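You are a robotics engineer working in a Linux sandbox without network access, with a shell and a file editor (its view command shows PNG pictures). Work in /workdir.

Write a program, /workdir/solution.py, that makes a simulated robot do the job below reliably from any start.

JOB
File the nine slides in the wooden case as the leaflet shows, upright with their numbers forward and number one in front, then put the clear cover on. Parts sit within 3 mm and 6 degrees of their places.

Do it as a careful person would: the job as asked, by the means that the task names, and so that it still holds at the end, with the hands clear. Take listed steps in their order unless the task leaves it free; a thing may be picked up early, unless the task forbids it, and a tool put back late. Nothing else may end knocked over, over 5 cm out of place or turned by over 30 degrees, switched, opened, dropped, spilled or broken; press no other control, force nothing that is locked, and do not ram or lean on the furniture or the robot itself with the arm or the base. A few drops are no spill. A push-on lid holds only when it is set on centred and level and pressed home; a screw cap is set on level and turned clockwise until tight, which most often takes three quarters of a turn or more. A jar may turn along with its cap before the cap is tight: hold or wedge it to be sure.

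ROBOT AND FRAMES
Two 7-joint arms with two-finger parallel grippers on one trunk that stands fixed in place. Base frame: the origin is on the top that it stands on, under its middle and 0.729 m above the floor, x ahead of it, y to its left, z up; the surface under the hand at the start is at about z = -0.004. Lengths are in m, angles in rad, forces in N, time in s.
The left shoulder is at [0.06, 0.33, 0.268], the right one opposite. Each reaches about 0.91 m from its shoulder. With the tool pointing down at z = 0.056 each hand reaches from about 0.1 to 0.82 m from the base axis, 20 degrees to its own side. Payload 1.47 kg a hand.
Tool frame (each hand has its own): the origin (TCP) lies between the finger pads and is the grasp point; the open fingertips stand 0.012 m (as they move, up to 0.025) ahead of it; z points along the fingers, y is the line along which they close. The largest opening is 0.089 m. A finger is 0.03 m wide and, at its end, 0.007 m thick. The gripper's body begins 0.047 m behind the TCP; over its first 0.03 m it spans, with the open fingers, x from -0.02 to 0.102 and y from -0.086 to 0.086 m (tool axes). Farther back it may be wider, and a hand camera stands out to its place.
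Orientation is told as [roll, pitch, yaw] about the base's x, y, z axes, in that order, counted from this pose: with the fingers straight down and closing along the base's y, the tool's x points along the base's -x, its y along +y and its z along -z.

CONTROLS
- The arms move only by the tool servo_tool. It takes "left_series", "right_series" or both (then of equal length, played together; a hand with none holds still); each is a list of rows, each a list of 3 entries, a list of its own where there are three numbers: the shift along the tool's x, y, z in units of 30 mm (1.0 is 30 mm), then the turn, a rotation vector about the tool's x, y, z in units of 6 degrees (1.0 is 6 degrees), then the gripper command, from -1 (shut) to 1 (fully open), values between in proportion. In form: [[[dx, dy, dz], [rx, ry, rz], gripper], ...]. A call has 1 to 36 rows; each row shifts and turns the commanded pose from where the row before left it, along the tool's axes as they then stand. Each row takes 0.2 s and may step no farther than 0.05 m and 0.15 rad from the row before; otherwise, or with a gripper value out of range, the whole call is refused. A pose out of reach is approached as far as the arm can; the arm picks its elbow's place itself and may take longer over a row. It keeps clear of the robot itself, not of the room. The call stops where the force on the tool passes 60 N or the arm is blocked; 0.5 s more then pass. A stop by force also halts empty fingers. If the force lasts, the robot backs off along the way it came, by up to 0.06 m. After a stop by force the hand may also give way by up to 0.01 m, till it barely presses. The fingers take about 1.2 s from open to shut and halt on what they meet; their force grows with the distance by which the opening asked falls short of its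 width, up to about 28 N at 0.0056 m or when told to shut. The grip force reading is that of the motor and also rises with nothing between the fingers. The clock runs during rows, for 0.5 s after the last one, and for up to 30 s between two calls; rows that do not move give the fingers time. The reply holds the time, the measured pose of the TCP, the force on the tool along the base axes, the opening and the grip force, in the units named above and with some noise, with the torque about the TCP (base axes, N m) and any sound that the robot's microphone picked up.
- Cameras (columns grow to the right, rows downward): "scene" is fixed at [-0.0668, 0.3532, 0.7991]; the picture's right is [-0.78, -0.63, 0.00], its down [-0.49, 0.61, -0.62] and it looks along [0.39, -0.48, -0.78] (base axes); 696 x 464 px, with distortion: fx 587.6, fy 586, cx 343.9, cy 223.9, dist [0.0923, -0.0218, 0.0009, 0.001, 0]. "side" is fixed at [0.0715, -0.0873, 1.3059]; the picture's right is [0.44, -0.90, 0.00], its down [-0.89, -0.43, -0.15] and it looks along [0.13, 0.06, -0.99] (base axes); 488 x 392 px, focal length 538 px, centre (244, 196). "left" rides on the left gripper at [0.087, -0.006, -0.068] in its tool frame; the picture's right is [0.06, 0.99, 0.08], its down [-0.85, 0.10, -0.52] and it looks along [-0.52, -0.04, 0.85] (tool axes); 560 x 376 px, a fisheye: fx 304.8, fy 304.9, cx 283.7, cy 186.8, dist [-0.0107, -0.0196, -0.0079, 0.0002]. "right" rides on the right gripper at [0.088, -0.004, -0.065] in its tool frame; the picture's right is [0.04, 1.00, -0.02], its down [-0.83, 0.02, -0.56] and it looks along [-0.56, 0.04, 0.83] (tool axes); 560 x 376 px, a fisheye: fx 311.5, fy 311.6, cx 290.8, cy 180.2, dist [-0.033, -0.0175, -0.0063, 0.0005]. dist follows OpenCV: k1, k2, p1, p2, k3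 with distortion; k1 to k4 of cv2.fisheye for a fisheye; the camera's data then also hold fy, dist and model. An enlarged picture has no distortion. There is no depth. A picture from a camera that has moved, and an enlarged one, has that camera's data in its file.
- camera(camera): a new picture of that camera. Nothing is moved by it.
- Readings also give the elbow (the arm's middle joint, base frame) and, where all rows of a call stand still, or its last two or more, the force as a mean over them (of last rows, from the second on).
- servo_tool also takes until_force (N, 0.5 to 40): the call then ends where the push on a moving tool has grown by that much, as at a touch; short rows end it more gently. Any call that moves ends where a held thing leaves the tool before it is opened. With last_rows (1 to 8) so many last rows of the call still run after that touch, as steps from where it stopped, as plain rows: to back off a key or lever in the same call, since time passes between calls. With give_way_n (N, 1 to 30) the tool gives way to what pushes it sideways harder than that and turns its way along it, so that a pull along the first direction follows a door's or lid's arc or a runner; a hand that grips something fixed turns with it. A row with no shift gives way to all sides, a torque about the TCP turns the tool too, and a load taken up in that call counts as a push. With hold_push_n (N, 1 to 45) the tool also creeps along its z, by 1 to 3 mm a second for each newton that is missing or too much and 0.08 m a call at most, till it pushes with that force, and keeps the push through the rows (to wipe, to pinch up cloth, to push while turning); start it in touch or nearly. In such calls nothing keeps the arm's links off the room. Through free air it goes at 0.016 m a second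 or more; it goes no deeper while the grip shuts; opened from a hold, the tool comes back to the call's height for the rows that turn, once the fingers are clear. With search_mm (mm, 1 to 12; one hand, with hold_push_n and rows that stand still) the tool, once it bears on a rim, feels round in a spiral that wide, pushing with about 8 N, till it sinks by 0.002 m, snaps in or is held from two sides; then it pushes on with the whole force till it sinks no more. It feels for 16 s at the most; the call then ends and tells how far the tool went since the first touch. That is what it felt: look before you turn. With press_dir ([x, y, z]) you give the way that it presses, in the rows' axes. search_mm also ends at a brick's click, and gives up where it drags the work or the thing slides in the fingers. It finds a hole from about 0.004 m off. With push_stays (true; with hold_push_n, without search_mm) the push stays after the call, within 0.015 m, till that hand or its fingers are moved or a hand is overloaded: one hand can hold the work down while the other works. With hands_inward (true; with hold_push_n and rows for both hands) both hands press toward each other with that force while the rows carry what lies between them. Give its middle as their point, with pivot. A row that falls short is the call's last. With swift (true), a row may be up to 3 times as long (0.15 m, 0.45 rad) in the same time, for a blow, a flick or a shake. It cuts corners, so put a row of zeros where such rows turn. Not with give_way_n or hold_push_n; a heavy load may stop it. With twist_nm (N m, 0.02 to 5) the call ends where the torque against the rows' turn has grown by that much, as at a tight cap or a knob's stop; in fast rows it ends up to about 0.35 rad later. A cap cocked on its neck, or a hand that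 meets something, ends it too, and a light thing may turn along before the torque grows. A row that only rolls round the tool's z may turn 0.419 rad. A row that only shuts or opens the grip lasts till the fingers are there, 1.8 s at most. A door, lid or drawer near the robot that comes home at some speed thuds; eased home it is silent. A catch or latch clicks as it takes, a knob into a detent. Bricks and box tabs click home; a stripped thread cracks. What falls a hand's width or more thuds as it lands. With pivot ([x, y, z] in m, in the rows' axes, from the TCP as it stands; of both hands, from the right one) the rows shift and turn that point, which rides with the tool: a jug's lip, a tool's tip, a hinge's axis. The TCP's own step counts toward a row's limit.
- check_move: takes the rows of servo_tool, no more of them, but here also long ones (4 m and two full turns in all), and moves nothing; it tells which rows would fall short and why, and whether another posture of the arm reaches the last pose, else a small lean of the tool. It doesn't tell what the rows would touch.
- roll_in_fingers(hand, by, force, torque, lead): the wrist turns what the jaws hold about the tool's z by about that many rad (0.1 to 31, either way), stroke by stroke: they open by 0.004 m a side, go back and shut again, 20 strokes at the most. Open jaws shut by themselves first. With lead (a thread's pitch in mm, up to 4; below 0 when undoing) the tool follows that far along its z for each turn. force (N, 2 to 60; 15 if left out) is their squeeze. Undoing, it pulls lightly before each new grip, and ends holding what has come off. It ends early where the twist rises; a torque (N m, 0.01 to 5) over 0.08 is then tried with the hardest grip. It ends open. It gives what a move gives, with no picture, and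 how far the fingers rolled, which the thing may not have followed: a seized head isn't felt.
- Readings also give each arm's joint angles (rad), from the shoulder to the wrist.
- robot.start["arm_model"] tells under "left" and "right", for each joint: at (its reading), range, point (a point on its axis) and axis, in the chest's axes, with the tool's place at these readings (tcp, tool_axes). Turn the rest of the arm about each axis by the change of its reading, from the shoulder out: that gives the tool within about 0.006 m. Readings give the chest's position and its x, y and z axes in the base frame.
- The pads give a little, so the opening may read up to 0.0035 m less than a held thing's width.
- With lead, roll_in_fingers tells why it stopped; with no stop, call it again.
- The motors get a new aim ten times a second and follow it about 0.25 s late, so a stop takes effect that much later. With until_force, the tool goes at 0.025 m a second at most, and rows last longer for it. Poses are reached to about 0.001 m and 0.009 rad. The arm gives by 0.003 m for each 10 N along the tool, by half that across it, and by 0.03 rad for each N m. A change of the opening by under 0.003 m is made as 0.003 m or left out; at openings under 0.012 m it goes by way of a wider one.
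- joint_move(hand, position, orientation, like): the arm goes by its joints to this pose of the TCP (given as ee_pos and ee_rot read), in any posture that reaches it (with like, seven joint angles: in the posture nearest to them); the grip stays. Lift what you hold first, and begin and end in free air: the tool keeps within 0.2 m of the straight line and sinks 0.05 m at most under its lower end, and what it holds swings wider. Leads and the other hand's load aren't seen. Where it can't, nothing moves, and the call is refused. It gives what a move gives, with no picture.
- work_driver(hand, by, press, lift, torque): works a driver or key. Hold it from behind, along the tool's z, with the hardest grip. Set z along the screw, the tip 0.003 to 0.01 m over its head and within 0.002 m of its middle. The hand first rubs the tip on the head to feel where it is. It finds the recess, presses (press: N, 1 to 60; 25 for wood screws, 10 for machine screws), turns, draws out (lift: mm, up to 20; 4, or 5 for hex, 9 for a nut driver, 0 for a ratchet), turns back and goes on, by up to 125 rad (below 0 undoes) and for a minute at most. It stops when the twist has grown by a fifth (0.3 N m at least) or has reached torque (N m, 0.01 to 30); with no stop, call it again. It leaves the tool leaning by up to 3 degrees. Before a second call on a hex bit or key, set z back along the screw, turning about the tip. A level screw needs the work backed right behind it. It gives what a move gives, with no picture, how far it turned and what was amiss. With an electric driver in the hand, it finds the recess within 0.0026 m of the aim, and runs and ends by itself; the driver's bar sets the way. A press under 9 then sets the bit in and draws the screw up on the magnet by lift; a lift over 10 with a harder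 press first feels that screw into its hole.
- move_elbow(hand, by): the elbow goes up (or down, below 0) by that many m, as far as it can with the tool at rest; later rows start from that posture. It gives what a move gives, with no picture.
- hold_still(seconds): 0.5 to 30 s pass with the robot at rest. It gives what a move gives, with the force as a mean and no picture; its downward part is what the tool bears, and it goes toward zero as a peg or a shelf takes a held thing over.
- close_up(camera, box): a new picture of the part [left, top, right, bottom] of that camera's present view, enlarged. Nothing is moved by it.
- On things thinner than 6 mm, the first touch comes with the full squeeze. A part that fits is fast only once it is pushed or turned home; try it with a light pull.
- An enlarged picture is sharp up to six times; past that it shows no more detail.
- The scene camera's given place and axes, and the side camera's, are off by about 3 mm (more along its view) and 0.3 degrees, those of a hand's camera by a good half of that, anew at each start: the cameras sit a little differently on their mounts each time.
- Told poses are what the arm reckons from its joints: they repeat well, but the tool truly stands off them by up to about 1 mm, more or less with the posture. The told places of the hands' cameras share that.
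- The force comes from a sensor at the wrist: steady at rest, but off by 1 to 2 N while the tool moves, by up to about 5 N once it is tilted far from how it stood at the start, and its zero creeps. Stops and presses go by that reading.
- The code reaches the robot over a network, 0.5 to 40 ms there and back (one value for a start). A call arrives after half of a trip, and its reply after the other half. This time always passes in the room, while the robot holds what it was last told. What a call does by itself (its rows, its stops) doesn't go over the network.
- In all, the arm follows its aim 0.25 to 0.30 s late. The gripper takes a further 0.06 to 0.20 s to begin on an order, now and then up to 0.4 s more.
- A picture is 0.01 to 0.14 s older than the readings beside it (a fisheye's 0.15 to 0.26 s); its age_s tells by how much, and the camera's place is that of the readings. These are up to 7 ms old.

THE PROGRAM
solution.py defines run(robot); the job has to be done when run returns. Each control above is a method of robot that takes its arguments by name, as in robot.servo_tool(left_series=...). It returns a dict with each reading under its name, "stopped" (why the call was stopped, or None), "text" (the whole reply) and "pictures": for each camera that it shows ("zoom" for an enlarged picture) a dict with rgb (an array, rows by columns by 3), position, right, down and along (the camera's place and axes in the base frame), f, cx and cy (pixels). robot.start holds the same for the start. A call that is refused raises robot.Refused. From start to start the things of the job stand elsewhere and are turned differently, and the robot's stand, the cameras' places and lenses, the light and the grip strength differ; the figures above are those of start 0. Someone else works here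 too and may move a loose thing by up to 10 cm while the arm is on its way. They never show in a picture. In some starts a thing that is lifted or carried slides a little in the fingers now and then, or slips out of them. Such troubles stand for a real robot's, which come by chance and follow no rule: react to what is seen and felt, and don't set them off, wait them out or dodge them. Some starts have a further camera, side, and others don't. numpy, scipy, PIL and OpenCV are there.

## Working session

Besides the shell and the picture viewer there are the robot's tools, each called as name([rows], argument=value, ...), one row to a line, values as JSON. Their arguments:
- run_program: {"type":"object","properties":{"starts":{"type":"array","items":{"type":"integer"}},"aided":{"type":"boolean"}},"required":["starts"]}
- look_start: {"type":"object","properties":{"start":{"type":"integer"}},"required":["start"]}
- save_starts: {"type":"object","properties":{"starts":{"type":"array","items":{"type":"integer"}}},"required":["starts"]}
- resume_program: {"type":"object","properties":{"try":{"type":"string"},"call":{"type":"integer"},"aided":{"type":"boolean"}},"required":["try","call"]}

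Start 0 reads:
clock: 0.0
left_ee_pos: [0.3619, 0.1497, 0.337]
left_ee_rot: [0.002, 0.0, -0.002]
left_wrist_force: [0.0, 0.1, -0.1]
left_moment: [-0.01, -0.01, 0.0]
left_grip_width: 0.0887
left_grasp_force: 0.1
left_joint angles: [1.08, -0.48, -0.417, 2.138, -0.192, 1.45, -2.414]
left_elbow: [0.0351, 0.4221, 0.5499]
right_ee_pos: [0.3534, -0.169, 0.3317]
right_ee_rot: [0.002, -0.002, 0.0]
right_wrist_force: [0.0, 0.0, 0.1]
right_moment: [0.01, -0.01, 0.0]
right_grip_width: 0.0887
right_grasp_force: 0.1
right_joint angles: [1.07, -0.553, -0.424, 2.201, -0.22, 1.454, -2.414]
right_elbow: [0.025, -0.44, 0.543]
chest position: [0.0001, 0.0001, 0.2681]
chest axes: [[1.0, 0.0, 0.0], [0.0, 1.0, 0.0], [0.0, 0.0, 1.0]]
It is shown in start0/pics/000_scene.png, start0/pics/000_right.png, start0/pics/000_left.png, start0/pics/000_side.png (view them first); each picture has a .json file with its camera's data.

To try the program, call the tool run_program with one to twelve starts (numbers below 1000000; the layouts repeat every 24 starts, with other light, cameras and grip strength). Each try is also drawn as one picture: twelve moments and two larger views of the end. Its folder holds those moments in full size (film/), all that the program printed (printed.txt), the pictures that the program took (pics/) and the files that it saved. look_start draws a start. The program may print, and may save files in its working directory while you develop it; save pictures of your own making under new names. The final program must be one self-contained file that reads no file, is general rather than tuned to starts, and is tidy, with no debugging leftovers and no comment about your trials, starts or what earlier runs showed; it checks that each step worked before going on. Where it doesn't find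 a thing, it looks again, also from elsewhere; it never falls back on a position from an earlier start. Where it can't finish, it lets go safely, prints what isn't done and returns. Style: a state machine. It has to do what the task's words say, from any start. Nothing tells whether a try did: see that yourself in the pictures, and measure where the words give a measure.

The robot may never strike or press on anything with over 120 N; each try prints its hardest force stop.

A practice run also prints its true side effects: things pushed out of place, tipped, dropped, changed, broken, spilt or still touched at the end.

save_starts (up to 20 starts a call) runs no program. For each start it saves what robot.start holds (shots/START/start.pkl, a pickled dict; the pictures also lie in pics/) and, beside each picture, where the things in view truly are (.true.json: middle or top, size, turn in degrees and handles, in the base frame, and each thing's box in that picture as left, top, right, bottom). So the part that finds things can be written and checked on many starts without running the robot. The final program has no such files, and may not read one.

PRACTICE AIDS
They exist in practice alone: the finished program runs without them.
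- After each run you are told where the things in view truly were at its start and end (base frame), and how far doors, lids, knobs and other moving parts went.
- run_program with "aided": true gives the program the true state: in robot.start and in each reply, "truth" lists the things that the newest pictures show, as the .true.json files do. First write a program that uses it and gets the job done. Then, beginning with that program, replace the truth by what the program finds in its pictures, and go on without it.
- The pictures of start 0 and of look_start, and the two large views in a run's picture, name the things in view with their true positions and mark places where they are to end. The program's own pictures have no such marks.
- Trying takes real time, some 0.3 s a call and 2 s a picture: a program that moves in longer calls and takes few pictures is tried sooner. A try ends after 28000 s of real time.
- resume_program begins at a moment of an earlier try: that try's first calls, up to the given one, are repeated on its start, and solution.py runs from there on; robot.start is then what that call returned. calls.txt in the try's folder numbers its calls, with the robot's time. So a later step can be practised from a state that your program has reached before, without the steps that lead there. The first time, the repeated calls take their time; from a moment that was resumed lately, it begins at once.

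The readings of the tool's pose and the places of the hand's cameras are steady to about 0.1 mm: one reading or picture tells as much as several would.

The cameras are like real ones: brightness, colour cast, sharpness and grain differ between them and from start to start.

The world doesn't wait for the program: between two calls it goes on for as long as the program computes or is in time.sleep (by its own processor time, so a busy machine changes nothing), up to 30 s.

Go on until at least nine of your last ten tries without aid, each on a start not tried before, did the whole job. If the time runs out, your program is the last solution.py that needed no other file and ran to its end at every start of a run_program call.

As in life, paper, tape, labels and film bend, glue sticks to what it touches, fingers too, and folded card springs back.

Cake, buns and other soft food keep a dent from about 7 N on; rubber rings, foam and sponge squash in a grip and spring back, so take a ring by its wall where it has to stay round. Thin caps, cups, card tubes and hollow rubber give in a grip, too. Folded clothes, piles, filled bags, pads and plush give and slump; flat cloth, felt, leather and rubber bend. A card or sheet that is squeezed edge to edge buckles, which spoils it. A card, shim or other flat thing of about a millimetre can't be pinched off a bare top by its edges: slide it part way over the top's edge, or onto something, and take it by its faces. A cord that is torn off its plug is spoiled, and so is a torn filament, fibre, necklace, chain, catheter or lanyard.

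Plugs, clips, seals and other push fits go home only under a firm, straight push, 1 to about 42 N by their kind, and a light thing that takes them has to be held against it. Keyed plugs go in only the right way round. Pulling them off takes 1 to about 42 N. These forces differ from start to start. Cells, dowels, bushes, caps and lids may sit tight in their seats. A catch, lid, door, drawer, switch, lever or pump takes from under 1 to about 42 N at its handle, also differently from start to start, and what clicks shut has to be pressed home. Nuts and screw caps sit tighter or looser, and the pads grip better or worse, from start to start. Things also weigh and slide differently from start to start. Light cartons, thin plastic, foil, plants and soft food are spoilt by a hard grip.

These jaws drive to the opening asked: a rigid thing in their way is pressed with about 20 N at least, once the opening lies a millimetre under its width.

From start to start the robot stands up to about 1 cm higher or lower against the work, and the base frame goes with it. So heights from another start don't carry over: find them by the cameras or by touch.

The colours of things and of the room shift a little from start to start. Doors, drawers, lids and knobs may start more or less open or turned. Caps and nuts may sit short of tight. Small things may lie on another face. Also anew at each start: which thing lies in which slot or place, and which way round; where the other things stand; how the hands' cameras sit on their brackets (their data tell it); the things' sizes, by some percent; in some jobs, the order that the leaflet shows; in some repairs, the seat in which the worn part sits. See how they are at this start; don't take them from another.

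```bash
cd /workdir && ls -laR . | head -50 && cat start0/pics/*.json | head -150; nproc; free -g
```

```text
.:
total 16
drwxr-xr-x  4 agent agent 4096 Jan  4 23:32 .
drwxr-xr-x 22 root  root  4096 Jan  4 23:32 ..
drwxr-xr-x  2 agent agent 4096 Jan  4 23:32 pics
drwxr-xr-x  3 agent agent 4096 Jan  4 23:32 start0

./pics:
total 8
drwxr-xr-x 2 agent agent 4096 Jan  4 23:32 .
drwxr-xr-x 4 agent agent 4096 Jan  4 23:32 ..

./start0:
total 12
drwxr-xr-x 3 agent agent 4096 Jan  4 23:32 .
drwxr-xr-x 4 agent agent 4096 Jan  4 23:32 ..
drwxr-xr-x 2 agent agent 4096 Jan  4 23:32 pics

./start0/pics:
total 1488
drwxr-xr-x 2 agent agent   4096 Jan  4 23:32 .
drwxr-xr-x 3 agent agent   4096 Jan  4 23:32 ..
-rw-r--r-- 1 agent agent    278 Jan  1  1970 000_left.json
-rw-r--r-- 1 agent agent 310129 Jan  1  1970 000_left.png
-rw-r--r-- 1 agent agent    276 Jan  1  1970 000_right.json
-rw-r--r-- 1 agent agent 375747 Jan  1  1970 000_right.png
-rw-r--r-- 1 agent agent    274 Jan  1  1970 000_scene.json
-rw-r--r-- 1 agent agent 511359 Jan  1  1970 000_scene.png
-rw-r--r-- 1 agent agent    199 Jan  1  1970 000_side.json
-rw-r--r-- 1 agent agent 297457 Jan  1  1970 000_side.png
{"position": [0.2752, 0.1441, 0.4049], "right": [-0.0584, 0.9949, -0.0825], "down": [0.8505, 0.0929, 0.5178], "along": [0.5228, -0.0399, -0.8516], "f": 304.8, "cx": 283.7, "cy": 186.8, "fy": 304.9, "dist": [-0.0107, -0.0196, -0.0079, 0.0002], "model": "fisheye", "age_s": 0.182}{"position": [0.2658, -0.1726, 0.3975], "right": [-0.0402, 0.9991, 0.0181], "down": [0.8274, 0.0232, 0.5611], "along": [0.5601, 0.0375, -0.8275], "f": 311.5, "cx": 290.8, "cy": 180.2, "fy": 311.6, "dist": [-0.033, -0.0175, -0.0063, 0.0005], "model": "fisheye", "age_s": 0.198}{"position": [-0.0668, 0.3532, 0.7991], "right": [-0.78, -0.6258, 0.0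], "down": [-0.4908, 0.6117, -0.6205], "along": [0.3883, -0.484, -0.7842], "f": 587.6, "cx": 343.9, "cy": 223.9, "fy": 586.0, "dist": [0.0923, -0.0218, 0.0009, 0.001, 0], "model": "radial", "age_s": 0.045}{"position": [0.0715, -0.0873, 1.3059], "right": [0.4375, -0.8992, 0.0], "down": [-0.8897, -0.4328, -0.1452], "along": [0.1306, 0.0635, -0.9894], "f": 538.5, "cx": 244.0, "cy": 196.0, "age_s": 0.057}2
               total        used        free      shared  buff/cache   available
Mem:               3           0           3           0           0           3
Swap:              0           0           0
```

View /workdir/start0/pics/000_scene.png

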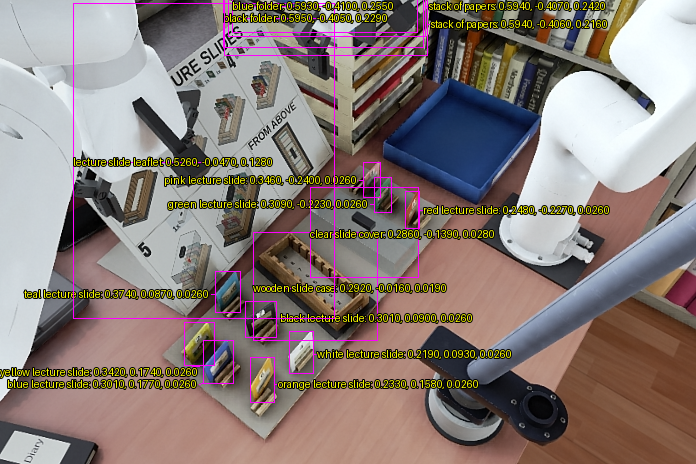

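View /workdir/start0/pics/000_right.png

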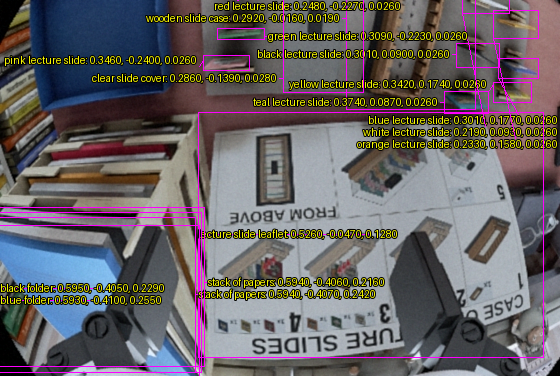

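View /workdir/start0/pics/000_left.png

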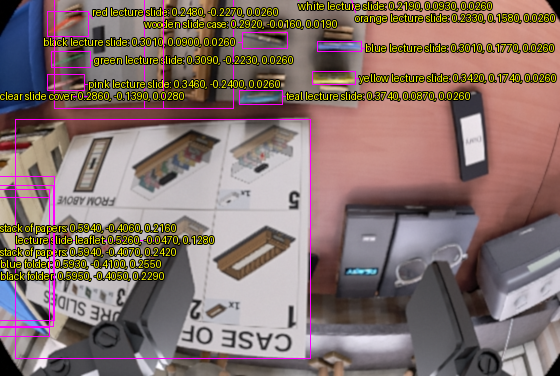

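View /workdir/start0/pics/000_side.png

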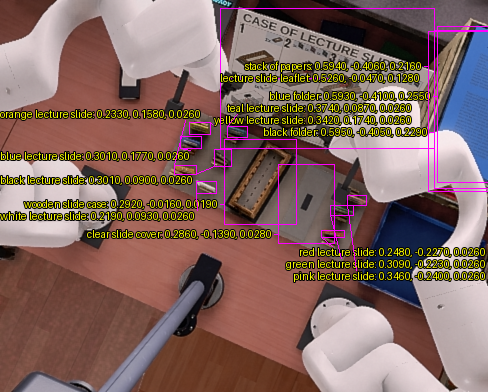

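save_starts(starts=[0,1,2,3,4,5,6,7,8,9,10,11,12,13,14,15,16,17,18,19])

```text
shots/0: start.pkl, pics/000_scene.true.json, pics/000_right.true.json, pics/000_left.true.json, pics/000_side.true.json
shots/1: start.pkl, pics/000_scene.true.json, pics/000_right.true.json, pics/000_left.true.json, pics/000_side.true.json
shots/2: start.pkl, pics/000_scene.true.json, pics/000_right.true.json, pics/000_left.true.json, pics/000_side.true.json
shots/3: start.pkl, pics/000_scene.true.json, pics/000_right.true.json, pics/000_left.true.json, pics/000_side.true.json
shots/4: start.pkl, pics/000_scene.true.json, pics/000_right.true.json, pics/000_left.true.json, pics/000_side.true.json
shots/5: start.pkl, pics/000_scene.true.json, pics/000_right.true.json, pics/000_left.true.json, pics/000_side.true.json
shots/6: start.pkl, pics/000_scene.true.json, pics/000_right.true.json, pics/000_left.true.json, pics/000_side.true.json
shots/7: start.pkl, pics/000_scene.true.json, pics/000_right.true.json, pics/000_left.true.json, pics/000_side.true.json
shots/8: start.pkl, pics/000_scene.true.json, pics/000_right.true.json, pics/000_left.true.json, pics/000_side.true.json
shots/9: start.pkl, pics/000_scene.true.json, pics/000_right.true.json, pics/000_left.true.json, pics/000_side.true.json
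shots/10: start.pkl, pics/000_scene.true.json, pics/000_right.true.json, pics/000_left.true.json, pics/000_side.true.json
shots/11: start.pkl, pics/000_scene.true.json, pics/000_right.true.json, pics/000_left.true.json, pics/000_side.true.json
shots/12: start.pkl, pics/000_scene.true.json, pics/000_right.true.json, pics/000_left.true.json, pics/000_side.true.json
shots/13: start.pkl, pics/000_scene.true.json, pics/000_right.true.json, pics/000_left.true.json, pics/000_side.true.json
shots/14: start.pkl, pics/000_scene.true.json, pics/000_right.true.json, pics/000_left.true.json, pics/000_side.true.json
shots/15: start.pkl, pics/000_scene.true.json, pics/000_right.true.json, pics/000_left.true.json, pics/000_side.true.json
shots/16: start.pkl, pics/000_scene.true.json, pics/000_right.true.json, pics/000_left.true.json, pics/000_side.true.json
shots/17: start.pkl, pics/000_scene.true.json, pics/000_right.true.json, pics/000_left.true.json, pics/000_side.true.json
shots/18: start.pkl, 
shots/19: start.pkl, pics/000_scene.true.json, pics/000_right.true.json, pics/000_left.true.json, pics/000_side.true.json
```

save_starts(starts=[20,21,22,23,24,25,26,27])

```text
shots/20: start.pkl, pics/000_scene.true.json, pics/000_right.true.json, pics/000_left.true.json, pics/000_side.true.json
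shots/21: start.pkl, pics/000_scene.true.json, pics/000_right.true.json, pics/000_left.true.json, pics/000_side.true.json
shots/22: start.pkl, pics/000_scene.true.json, pics/000_right.true.json, pics/000_left.true.json, pics/000_side.true.json
shots/23: start.pkl, pics/000_scene.true.json, pics/000_right.true.json, pics/000_left.true.json, pics/000_side.true.json
shots/24: start.pkl, pics/000_scene.true.json, pics/000_right.true.json, pics/000_left.true.json, pics/000_side.true.json
shots/25: start.pkl, pics/000_scene.true.json, pics/000_right.true.json, pics/000_left.true.json, pics/000_side.true.json
shots/26: start.pkl, pics/000_scene.true.json, pics/000_right.true.json, pics/000_left.true.json, pics/000_side.true.json
shots/27: start.pkl, 
```

```bash
cd /workdir && ls -la shots/0 shots/0/pics shots/18 shots/18/* shots/27/*; cat shots/0/pics/000_scene.true.json; python3 -c "
import pickle
d=pickle.load(open('shots/0/start.pkl','rb'))
for k,v in d.items():
    if k=='pictures':
        for c,p in v.items(): print(c,{a:(b.shape if a=='rgb' else b) for a,b in p.items()})
    else: print(k,v)
d=pickle.load(open('shots/18/start.pkl','rb'))
print(d.keys(), d['pictures'].keys())
"; python3 -V; pip list 2>/dev/null
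```

```text
-rw-r--r-- 1 agent agent 2811493 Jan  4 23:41 shots/18/start.pkl
-rw-r--r-- 1 agent agent 2811418 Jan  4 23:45 shots/27/start.pkl

shots/0:
total 2760
drwxr-xr-x  3 agent agent    4096 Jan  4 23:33 .
drwxr-xr-x 30 agent agent    4096 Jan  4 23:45 ..
drwxr-xr-x  2 agent agent    4096 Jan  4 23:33 pics
-rw-r--r--  1 agent agent 2811416 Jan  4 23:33 start.pkl

shots/0/pics:
total 1432
drwxr-xr-x 2 agent agent   4096 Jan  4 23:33 .
drwxr-xr-x 3 agent agent   4096 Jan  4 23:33 ..
-rw-r--r-- 1 agent agent    278 Jan  1  1970 000_left.json
-rw-r--r-- 1 agent agent 280606 Jan  1  1970 000_left.png
-rw-r--r-- 1 agent agent   2872 Jan  1  1970 000_left.true.json
-rw-r--r-- 1 agent agent    276 Jan  1  1970 000_right.json
-rw-r--r-- 1 agent agent 357460 Jan  1  1970 000_right.png
-rw-r--r-- 1 agent agent   2879 Jan  1  1970 000_right.true.json
-rw-r--r-- 1 agent agent    274 Jan  1  1970 000_scene.json
-rw-r--r-- 1 agent agent 496589 Jan  1  1970 000_scene.png
-rw-r--r-- 1 agent agent   2891 Jan  1  1970 000_scene.true.json
-rw-r--r-- 1 agent agent    199 Jan  1  1970 000_side.json
-rw-r--r-- 1 agent agent 280636 Jan  1  1970 000_side.png
-rw-r--r-- 1 agent agent   2864 Jan  1  1970 000_side.true.json

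shots/18:
total 2760
drwxr-xr-x  3 agent agent    4096 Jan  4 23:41 .
drwxr-xr-x 30 agent agent    4096 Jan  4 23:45 ..
drwxr-xr-x  2 agent agent    4096 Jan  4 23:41 pics
-rw-r--r--  1 agent agent 2811493 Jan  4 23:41 start.pkl

shots/18/pics:
total 1508
drwxr-xr-x 2 agent agent   4096 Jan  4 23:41 .
drwxr-xr-x 3 agent agent   4096 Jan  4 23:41 ..
-rw-r--r-- 1 agent agent    274 Jan  1  1970 000_left.json
-rw-r--r-- 1 agent agent 305486 Jan  1  1970 000_left.png
-rw-r--r-- 1 agent agent    274 Jan  1  1970 000_right.json
-rw-r--r-- 1 agent agent 342357 Jan  1  1970 000_right.png
-rw-r--r-- 1 agent agent    276 Jan  1  1970 000_scene.json
-rw-r--r-- 1 agent agent 526570 Jan  1  1970 000_scene.png
-rw-r--r-- 1 agent agent    198 Jan  1  1970 000_side.json
-rw-r--r-- 1 agent agent 336309 Jan  1  1970 000_side.png

shots/27/pics:
total 1496
drwxr-xr-x 2 agent agent   4096 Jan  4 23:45 .
drwxr-xr-x 3 agent agent   4096 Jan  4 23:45 ..
-rw-r--r-- 1 agent agent    277 Jan  1  1970 000_left.json
-rw-r--r-- 1 agent agent 290392 Jan  1  1970 000_left.png
-rw-r--r-- 1 agent agent    280 Jan  1  1970 000_right.json
-rw-r--r-- 1 agent agent 331359 Jan  1  1970 000_right.png
-rw-r--r-- 1 agent agent    277 Jan  1  1970 000_scene.json
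-rw-r--r-- 1 agent agent 562069 Jan  1  1970 000_scene.png
-rw-r--r-- 1 agent agent    198 Jan  1  1970 000_side.json
-rw-r--r-- 1 agent agent 316882 Jan  1  1970 000_side.png
{"time_s": 0.0, "things": [{"name": "wooden slide case", "centre": [0.292, -0.016, 0.019], "size": [0.09, 0.194, 0.035], "yaw": -96.0, "tilt": 0, "foot_top_z": [0.001, 0.037], "box": [253, 232, 377, 340]}, {"name": "red lecture slide", "centre": [0.248, -0.227, 0.026], "size": [0.049, 0.003, 0.049], "yaw": -76.0, "tilt": 0, "foot_top_z": [0.002, 0.051], "box": [405, 191, 419, 228]}, {"name": "yellow lecture slide", "centre": [0.342, 0.174, 0.026], "size": [0.049, 0.003, 0.049], "yaw": -82.0, "tilt": 0, "foot_top_z": [0.002, 0.051], "box": [184, 322, 214, 365]}, {"name": "blue lecture slide", "centre": [0.301, 0.177, 0.026], "size": [0.049, 0.003, 0.049], "yaw": 97.0, "tilt": 0, "foot_top_z": [0.002, 0.051], "box": [203, 340, 233, 383]}, {"name": "white lecture slide", "centre": [0.219, 0.093, 0.026], "size": [0.049, 0.003, 0.049], "yaw": -88.0, "tilt": 0, "foot_top_z": [0.002, 0.051], "box": [289, 331, 313, 373]}, {"name": "green lecture slide", "centre": [0.309, -0.223, 0.026], "size": [0.049, 0.003, 0.049], "yaw": 95.0, "tilt": 0, "foot_top_z": [0.002, 0.051], "box": [374, 177, 391, 212]}, {"name": "orange lecture slide", "centre": [0.233, 0.158, 0.026], "size": [0.049, 0.003, 0.049], "yaw": -77.0, "tilt": 0, "foot_top_z": [0.002, 0.051], "box": [250, 357, 274, 402]}, {"name": "black lecture slide", "centre": [0.301, 0.09, 0.026], "size": [0.049, 0.003, 0.049], "yaw": -102.0, "tilt": 0, "foot_top_z": [0.002, 0.051], "box": [245, 301, 276, 337]}, {"name": "pink lecture slide", "centre": [0.346, -0.24, 0.026], "size": [0.049, 0.003, 0.049], "yaw": -85.0, "tilt": 0, "foot_top_z": [0.002, 0.051], "box":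 [363, 162, 380, 197]}, {"name": "teal lecture slide", "centre": [0.374, 0.087, 0.026], "size": [0.049, 0.003, 0.049], "yaw": 99.0, "tilt": 0, "foot_top_z": [0.002, 0.051], "box": [215, 271, 240, 312]}, {"name": "clear slide cover", "centre": [0.286, -0.139, 0.028], "size": [0.067, 0.176, 0.053], "yaw": 90.0, "tilt": 0, "foot_top_z": [0.002, 0.054], "box": [310, 187, 418, 277]}, {"name": "lecture slide leaflet", "centre": [0.526, -0.047, 0.128], "size": [0.42, 0.193, 0.265], "yaw": -83.0, "tilt": 0, "foot_top_z": [-0.004, 0.261], "box": [73, 3, 334, 318]}, {"name": "blue folder", "centre": [0.593, -0.41, 0.255], "size": [0.218, 0.298, 0.013], "yaw": -86.0, "tilt": 0, "foot_top_z": [0.248, 0.261], "box": [232, -19, 417, 32]}, {"name": "stack of papers", "centre": [0.594, -0.407, 0.242], "size": [0.196, 0.309, 0.014], "yaw": -87.0, "tilt": 0, "foot_top_z": [0.235, 0.249], "box": [228, -19, 425, 36]}, {"name": "black folder", "centre": [0.595, -0.405, 0.229], "size": [0.205, 0.306, 0.013], "yaw": -87.0, "tilt": 0, "foot_top_z": [0.222, 0.235], "box": [223, -16, 423, 47]}, {"name": "stack of papers", "centre": [0.594, -0.406, 0.216], "size": [0.224, 0.304, 0.013], "yaw": -89.0, "tilt": 0, "foot_top_z": [0.209, 0.222], "box": [224, -10, 427, 55]}]}stopped None
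text clock: 0.0
left_ee_pos: [0.3619, 0.1497, 0.337]
left_ee_rot: [0.002, 0.0, -0.002]
left_wrist_force: [0.0, 0.1, -0.1]
left_moment: [-0.01, -0.01, 0.0]
left_grip_width: 0.0887
left_grasp_force: 0.1
left_joint angles: [1.08, -0.48, -0.417, 2.138, -0.192, 1.45, -2.414]
left_elbow: [0.0351, 0.4221, 0.5499]
right_ee_pos: [0.3534, -0.169, 0.3317]
right_ee_rot: [0.002, -0.002, 0.0]
right_wrist_force: [0.0, 0.0, 0.1]
right_moment: [0.01, -0.01, 0.0]
right_grip_width: 0.0887
right_grasp_force: 0.1
right_joint angles: [1.07, -0.553, -0.424, 2.201, -0.22, 1.454, -2.414]
right_elbow: [0.025, -0.44, 0.543]
chest position: [0.0001, 0.0001, 0.2681]
chest axes: [[1.0, 0.0, 0.0], [0.0, 1.0, 0.0], [0.0, 0.0, 1.0]]
clock 0.0
left_ee_pos [0.3619, 0.1497, 0.337]
left_ee_rot [0.002, 0.0, -0.002]
left_wrist_force [0.0, 0.1, -0.1]
left_moment [-0.01, -0.01, 0.0]
left_grip_width 0.0887
left_grasp_force 0.1
left_joint angles [1.08, -0.48, -0.417, 2.138, -0.192, 1.45, -2.414]
left_elbow [0.0351, 0.4221, 0.5499]
right_ee_pos [0.3534, -0.169, 0.3317]
right_ee_rot [0.002, -0.002, 0.0]
right_wrist_force [0.0, 0.0, 0.1]
right_moment [0.01, -0.01, 0.0]
right_grip_width 0.0887
right_grasp_force 0.1
right_joint angles [1.07, -0.553, -0.424, 2.201, -0.22, 1.454, -2.414]
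right_elbow [0.025, -0.44, 0.543]
chest position [0.0001, 0.0001, 0.2681]
chest axes [[1.0, 0.0, 0.0], [0.0, 1.0, 0.0], [0.0, 0.0, 1.0]]
scene {'position': array([-0.0668,  0.3532,  0.7991]), 'right': array([-0.78  , -0.6258,  0.    ]), 'down': array([-0.4908,  0.6117, -0.6205]), 'along': array([ 0.3883, -0.484 , -0.7842]), 'f': 587.6, 'cx': 343.9, 'cy': 223.9, 'fy': 586.0, 'dist': array([ 0.0923, -0.0218,  0.0009,  0.001 ,  0.    ]), 'model': 'radial', 'age_s': 0.045, 'rgb': (464, 696, 3)}
right {'position': array([ 0.2658, -0.1726,  0.3975]), 'right': array([-0.0402,  0.9991,  0.0181]), 'down': array([0.8274, 0.0232, 0.5611]), 'along': array([ 0.5601,  0.0375, -0.8275]), 'f': 311.5, 'cx': 290.8, 'cy': 180.2, 'fy': 311.6, 'dist': array([-0.033 , -0.0175, -0.0063,  0.0005]), 'model': 'fisheye', 'age_s': 0.198, 'rgb': (376, 560, 3)}
left {'position': array([0.2752, 0.1441, 0.4049]), 'right': array([-0.0584,  0.9949, -0.0825]), 'down': array([0.8505, 0.0929, 0.5178]), 'along': array([ 0.5228, -0.0399, -0.8516]), 'f': 304.8, 'cx': 283.7, 'cy': 186.8, 'fy': 304.9, 'dist': array([-0.0107, -0.0196, -0.0079,  0.0002]), 'model': 'fisheye', 'age_s': 0.182, 'rgb': (376, 560, 3)}
side {'position': array([ 0.0715, -0.0873,  1.3059]), 'right': array([ 0.4375, -0.8992,  0.    ]), 'down': array([-0.8897, -0.4328, -0.1452]), 'along': array([ 0.1306,  0.0635, -0.9894]), 'f': 538.5, 'cx': 244.0, 'cy': 196.0, 'age_s': 0.057, 'rgb': (392, 488, 3)}
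arm_model {'left': {'at': [1.08036, -0.47927, -0.41644, 2.13855, -0.19129, 1.45019, -2.41327], 'range': [[-3.05433, 3.05433], [-2.02458, 2.05949], [-3.05433, 3.05433], [-0.05236, 3.15905], [-3.05433, 3.05433], [-1.65806, 3.10669], [-3.05433, 3.05433]], 'point': [[0.06, 0.33, 0.0], [0.06, 0.33, 0.0], [-0.0036, 0.4492, 0.26], [0.0352, 0.4216, 0.2822], [0.3052, 0.1997, 0.316], [0.3052, 0.1997, 0.316], [0.3619, 0.1493, 0.2189]], 'axis': [[0.0, 0.0, -1.0], [0.8821, 0.4711, 0.0], [0.2172, -0.4067, -0.8874], [0.6376, 0.7475, -0.1865], [-0.74, 0.6615, 0.1217], [0.6667, 0.7453, 0.0021], [-0.0004, -0.0026, 1.0]], 'slides': [False, False, False, False, False, False, False], 'tcp': [0.362, 0.1497, 0.0691], 'tool_axes': [[-1.0, 0.0014, -0.0004], [0.0014, 1.0, 0.0026], [0.0004, 0.0026, -1.0]]}, 'right': {'at': [1.07006, -0.55257, -0.42429, 2.20069, -0.21974, 1.45351, -2.41327], 'range': [[-3.05433, 3.05433], [-2.02458, 2.05949], [-3.05433, 3.05433], [-0.05236, 3.15905], [-3.05433, 3.05433], [-1.65806, 3.10669], [-3.05433, 3.05433]], 'point': [[0.06, -0.33, 0.0], [0.06, -0.33, 0.0], [-0.0138, -0.4649, 0.2494], [0.0247, -0.4395, 0.2746], [0.2962, -0.2198, 0.3103], [0.2962, -0.2198, 0.3103], [0.3531, -0.1691, 0.2135]], 'axis': [[0.0, 0.0, 1.0], [-0.8773, 0.48, 0.0], [-0.2519, -0.4604, 0.8512], [-0.6313, 0.7448, 0.216], [0.7411, 0.6615, -0.1149], [-0.666, 0.746, -0.0006], [0.002, 0.001, -1.0]], 'slides': [False, False, False, False, False, False, False], 'tcp': [0.3534, -0.1689, 0.0637], 'tool_axes': [[-1.0, -0.0005, -0.002], [-0.0005, 1.0, 0.001], [0.002, 0.001, -1.0]]}}
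dict_keys(['stopped', 'text', 'clock', 'left_ee_pos', 'left_ee_rot', 'left_wrist_force', 'left_moment', 'left_grip_width', 'left_grasp_force', 'left_joint angles', 'left_elbow', 'right_ee_pos', 'right_ee_rot', 'right_wrist_force', 'right_moment', 'right_grip_width', 'right_grasp_force', 'right_joint angles', 'right_elbow', 'chest position', 'chest axes', 'head pan, tilt', 'pictures', 'arm_model']) dict_keys(['scene', 'right', 'left', 'side'])
Python 3.13.15
```

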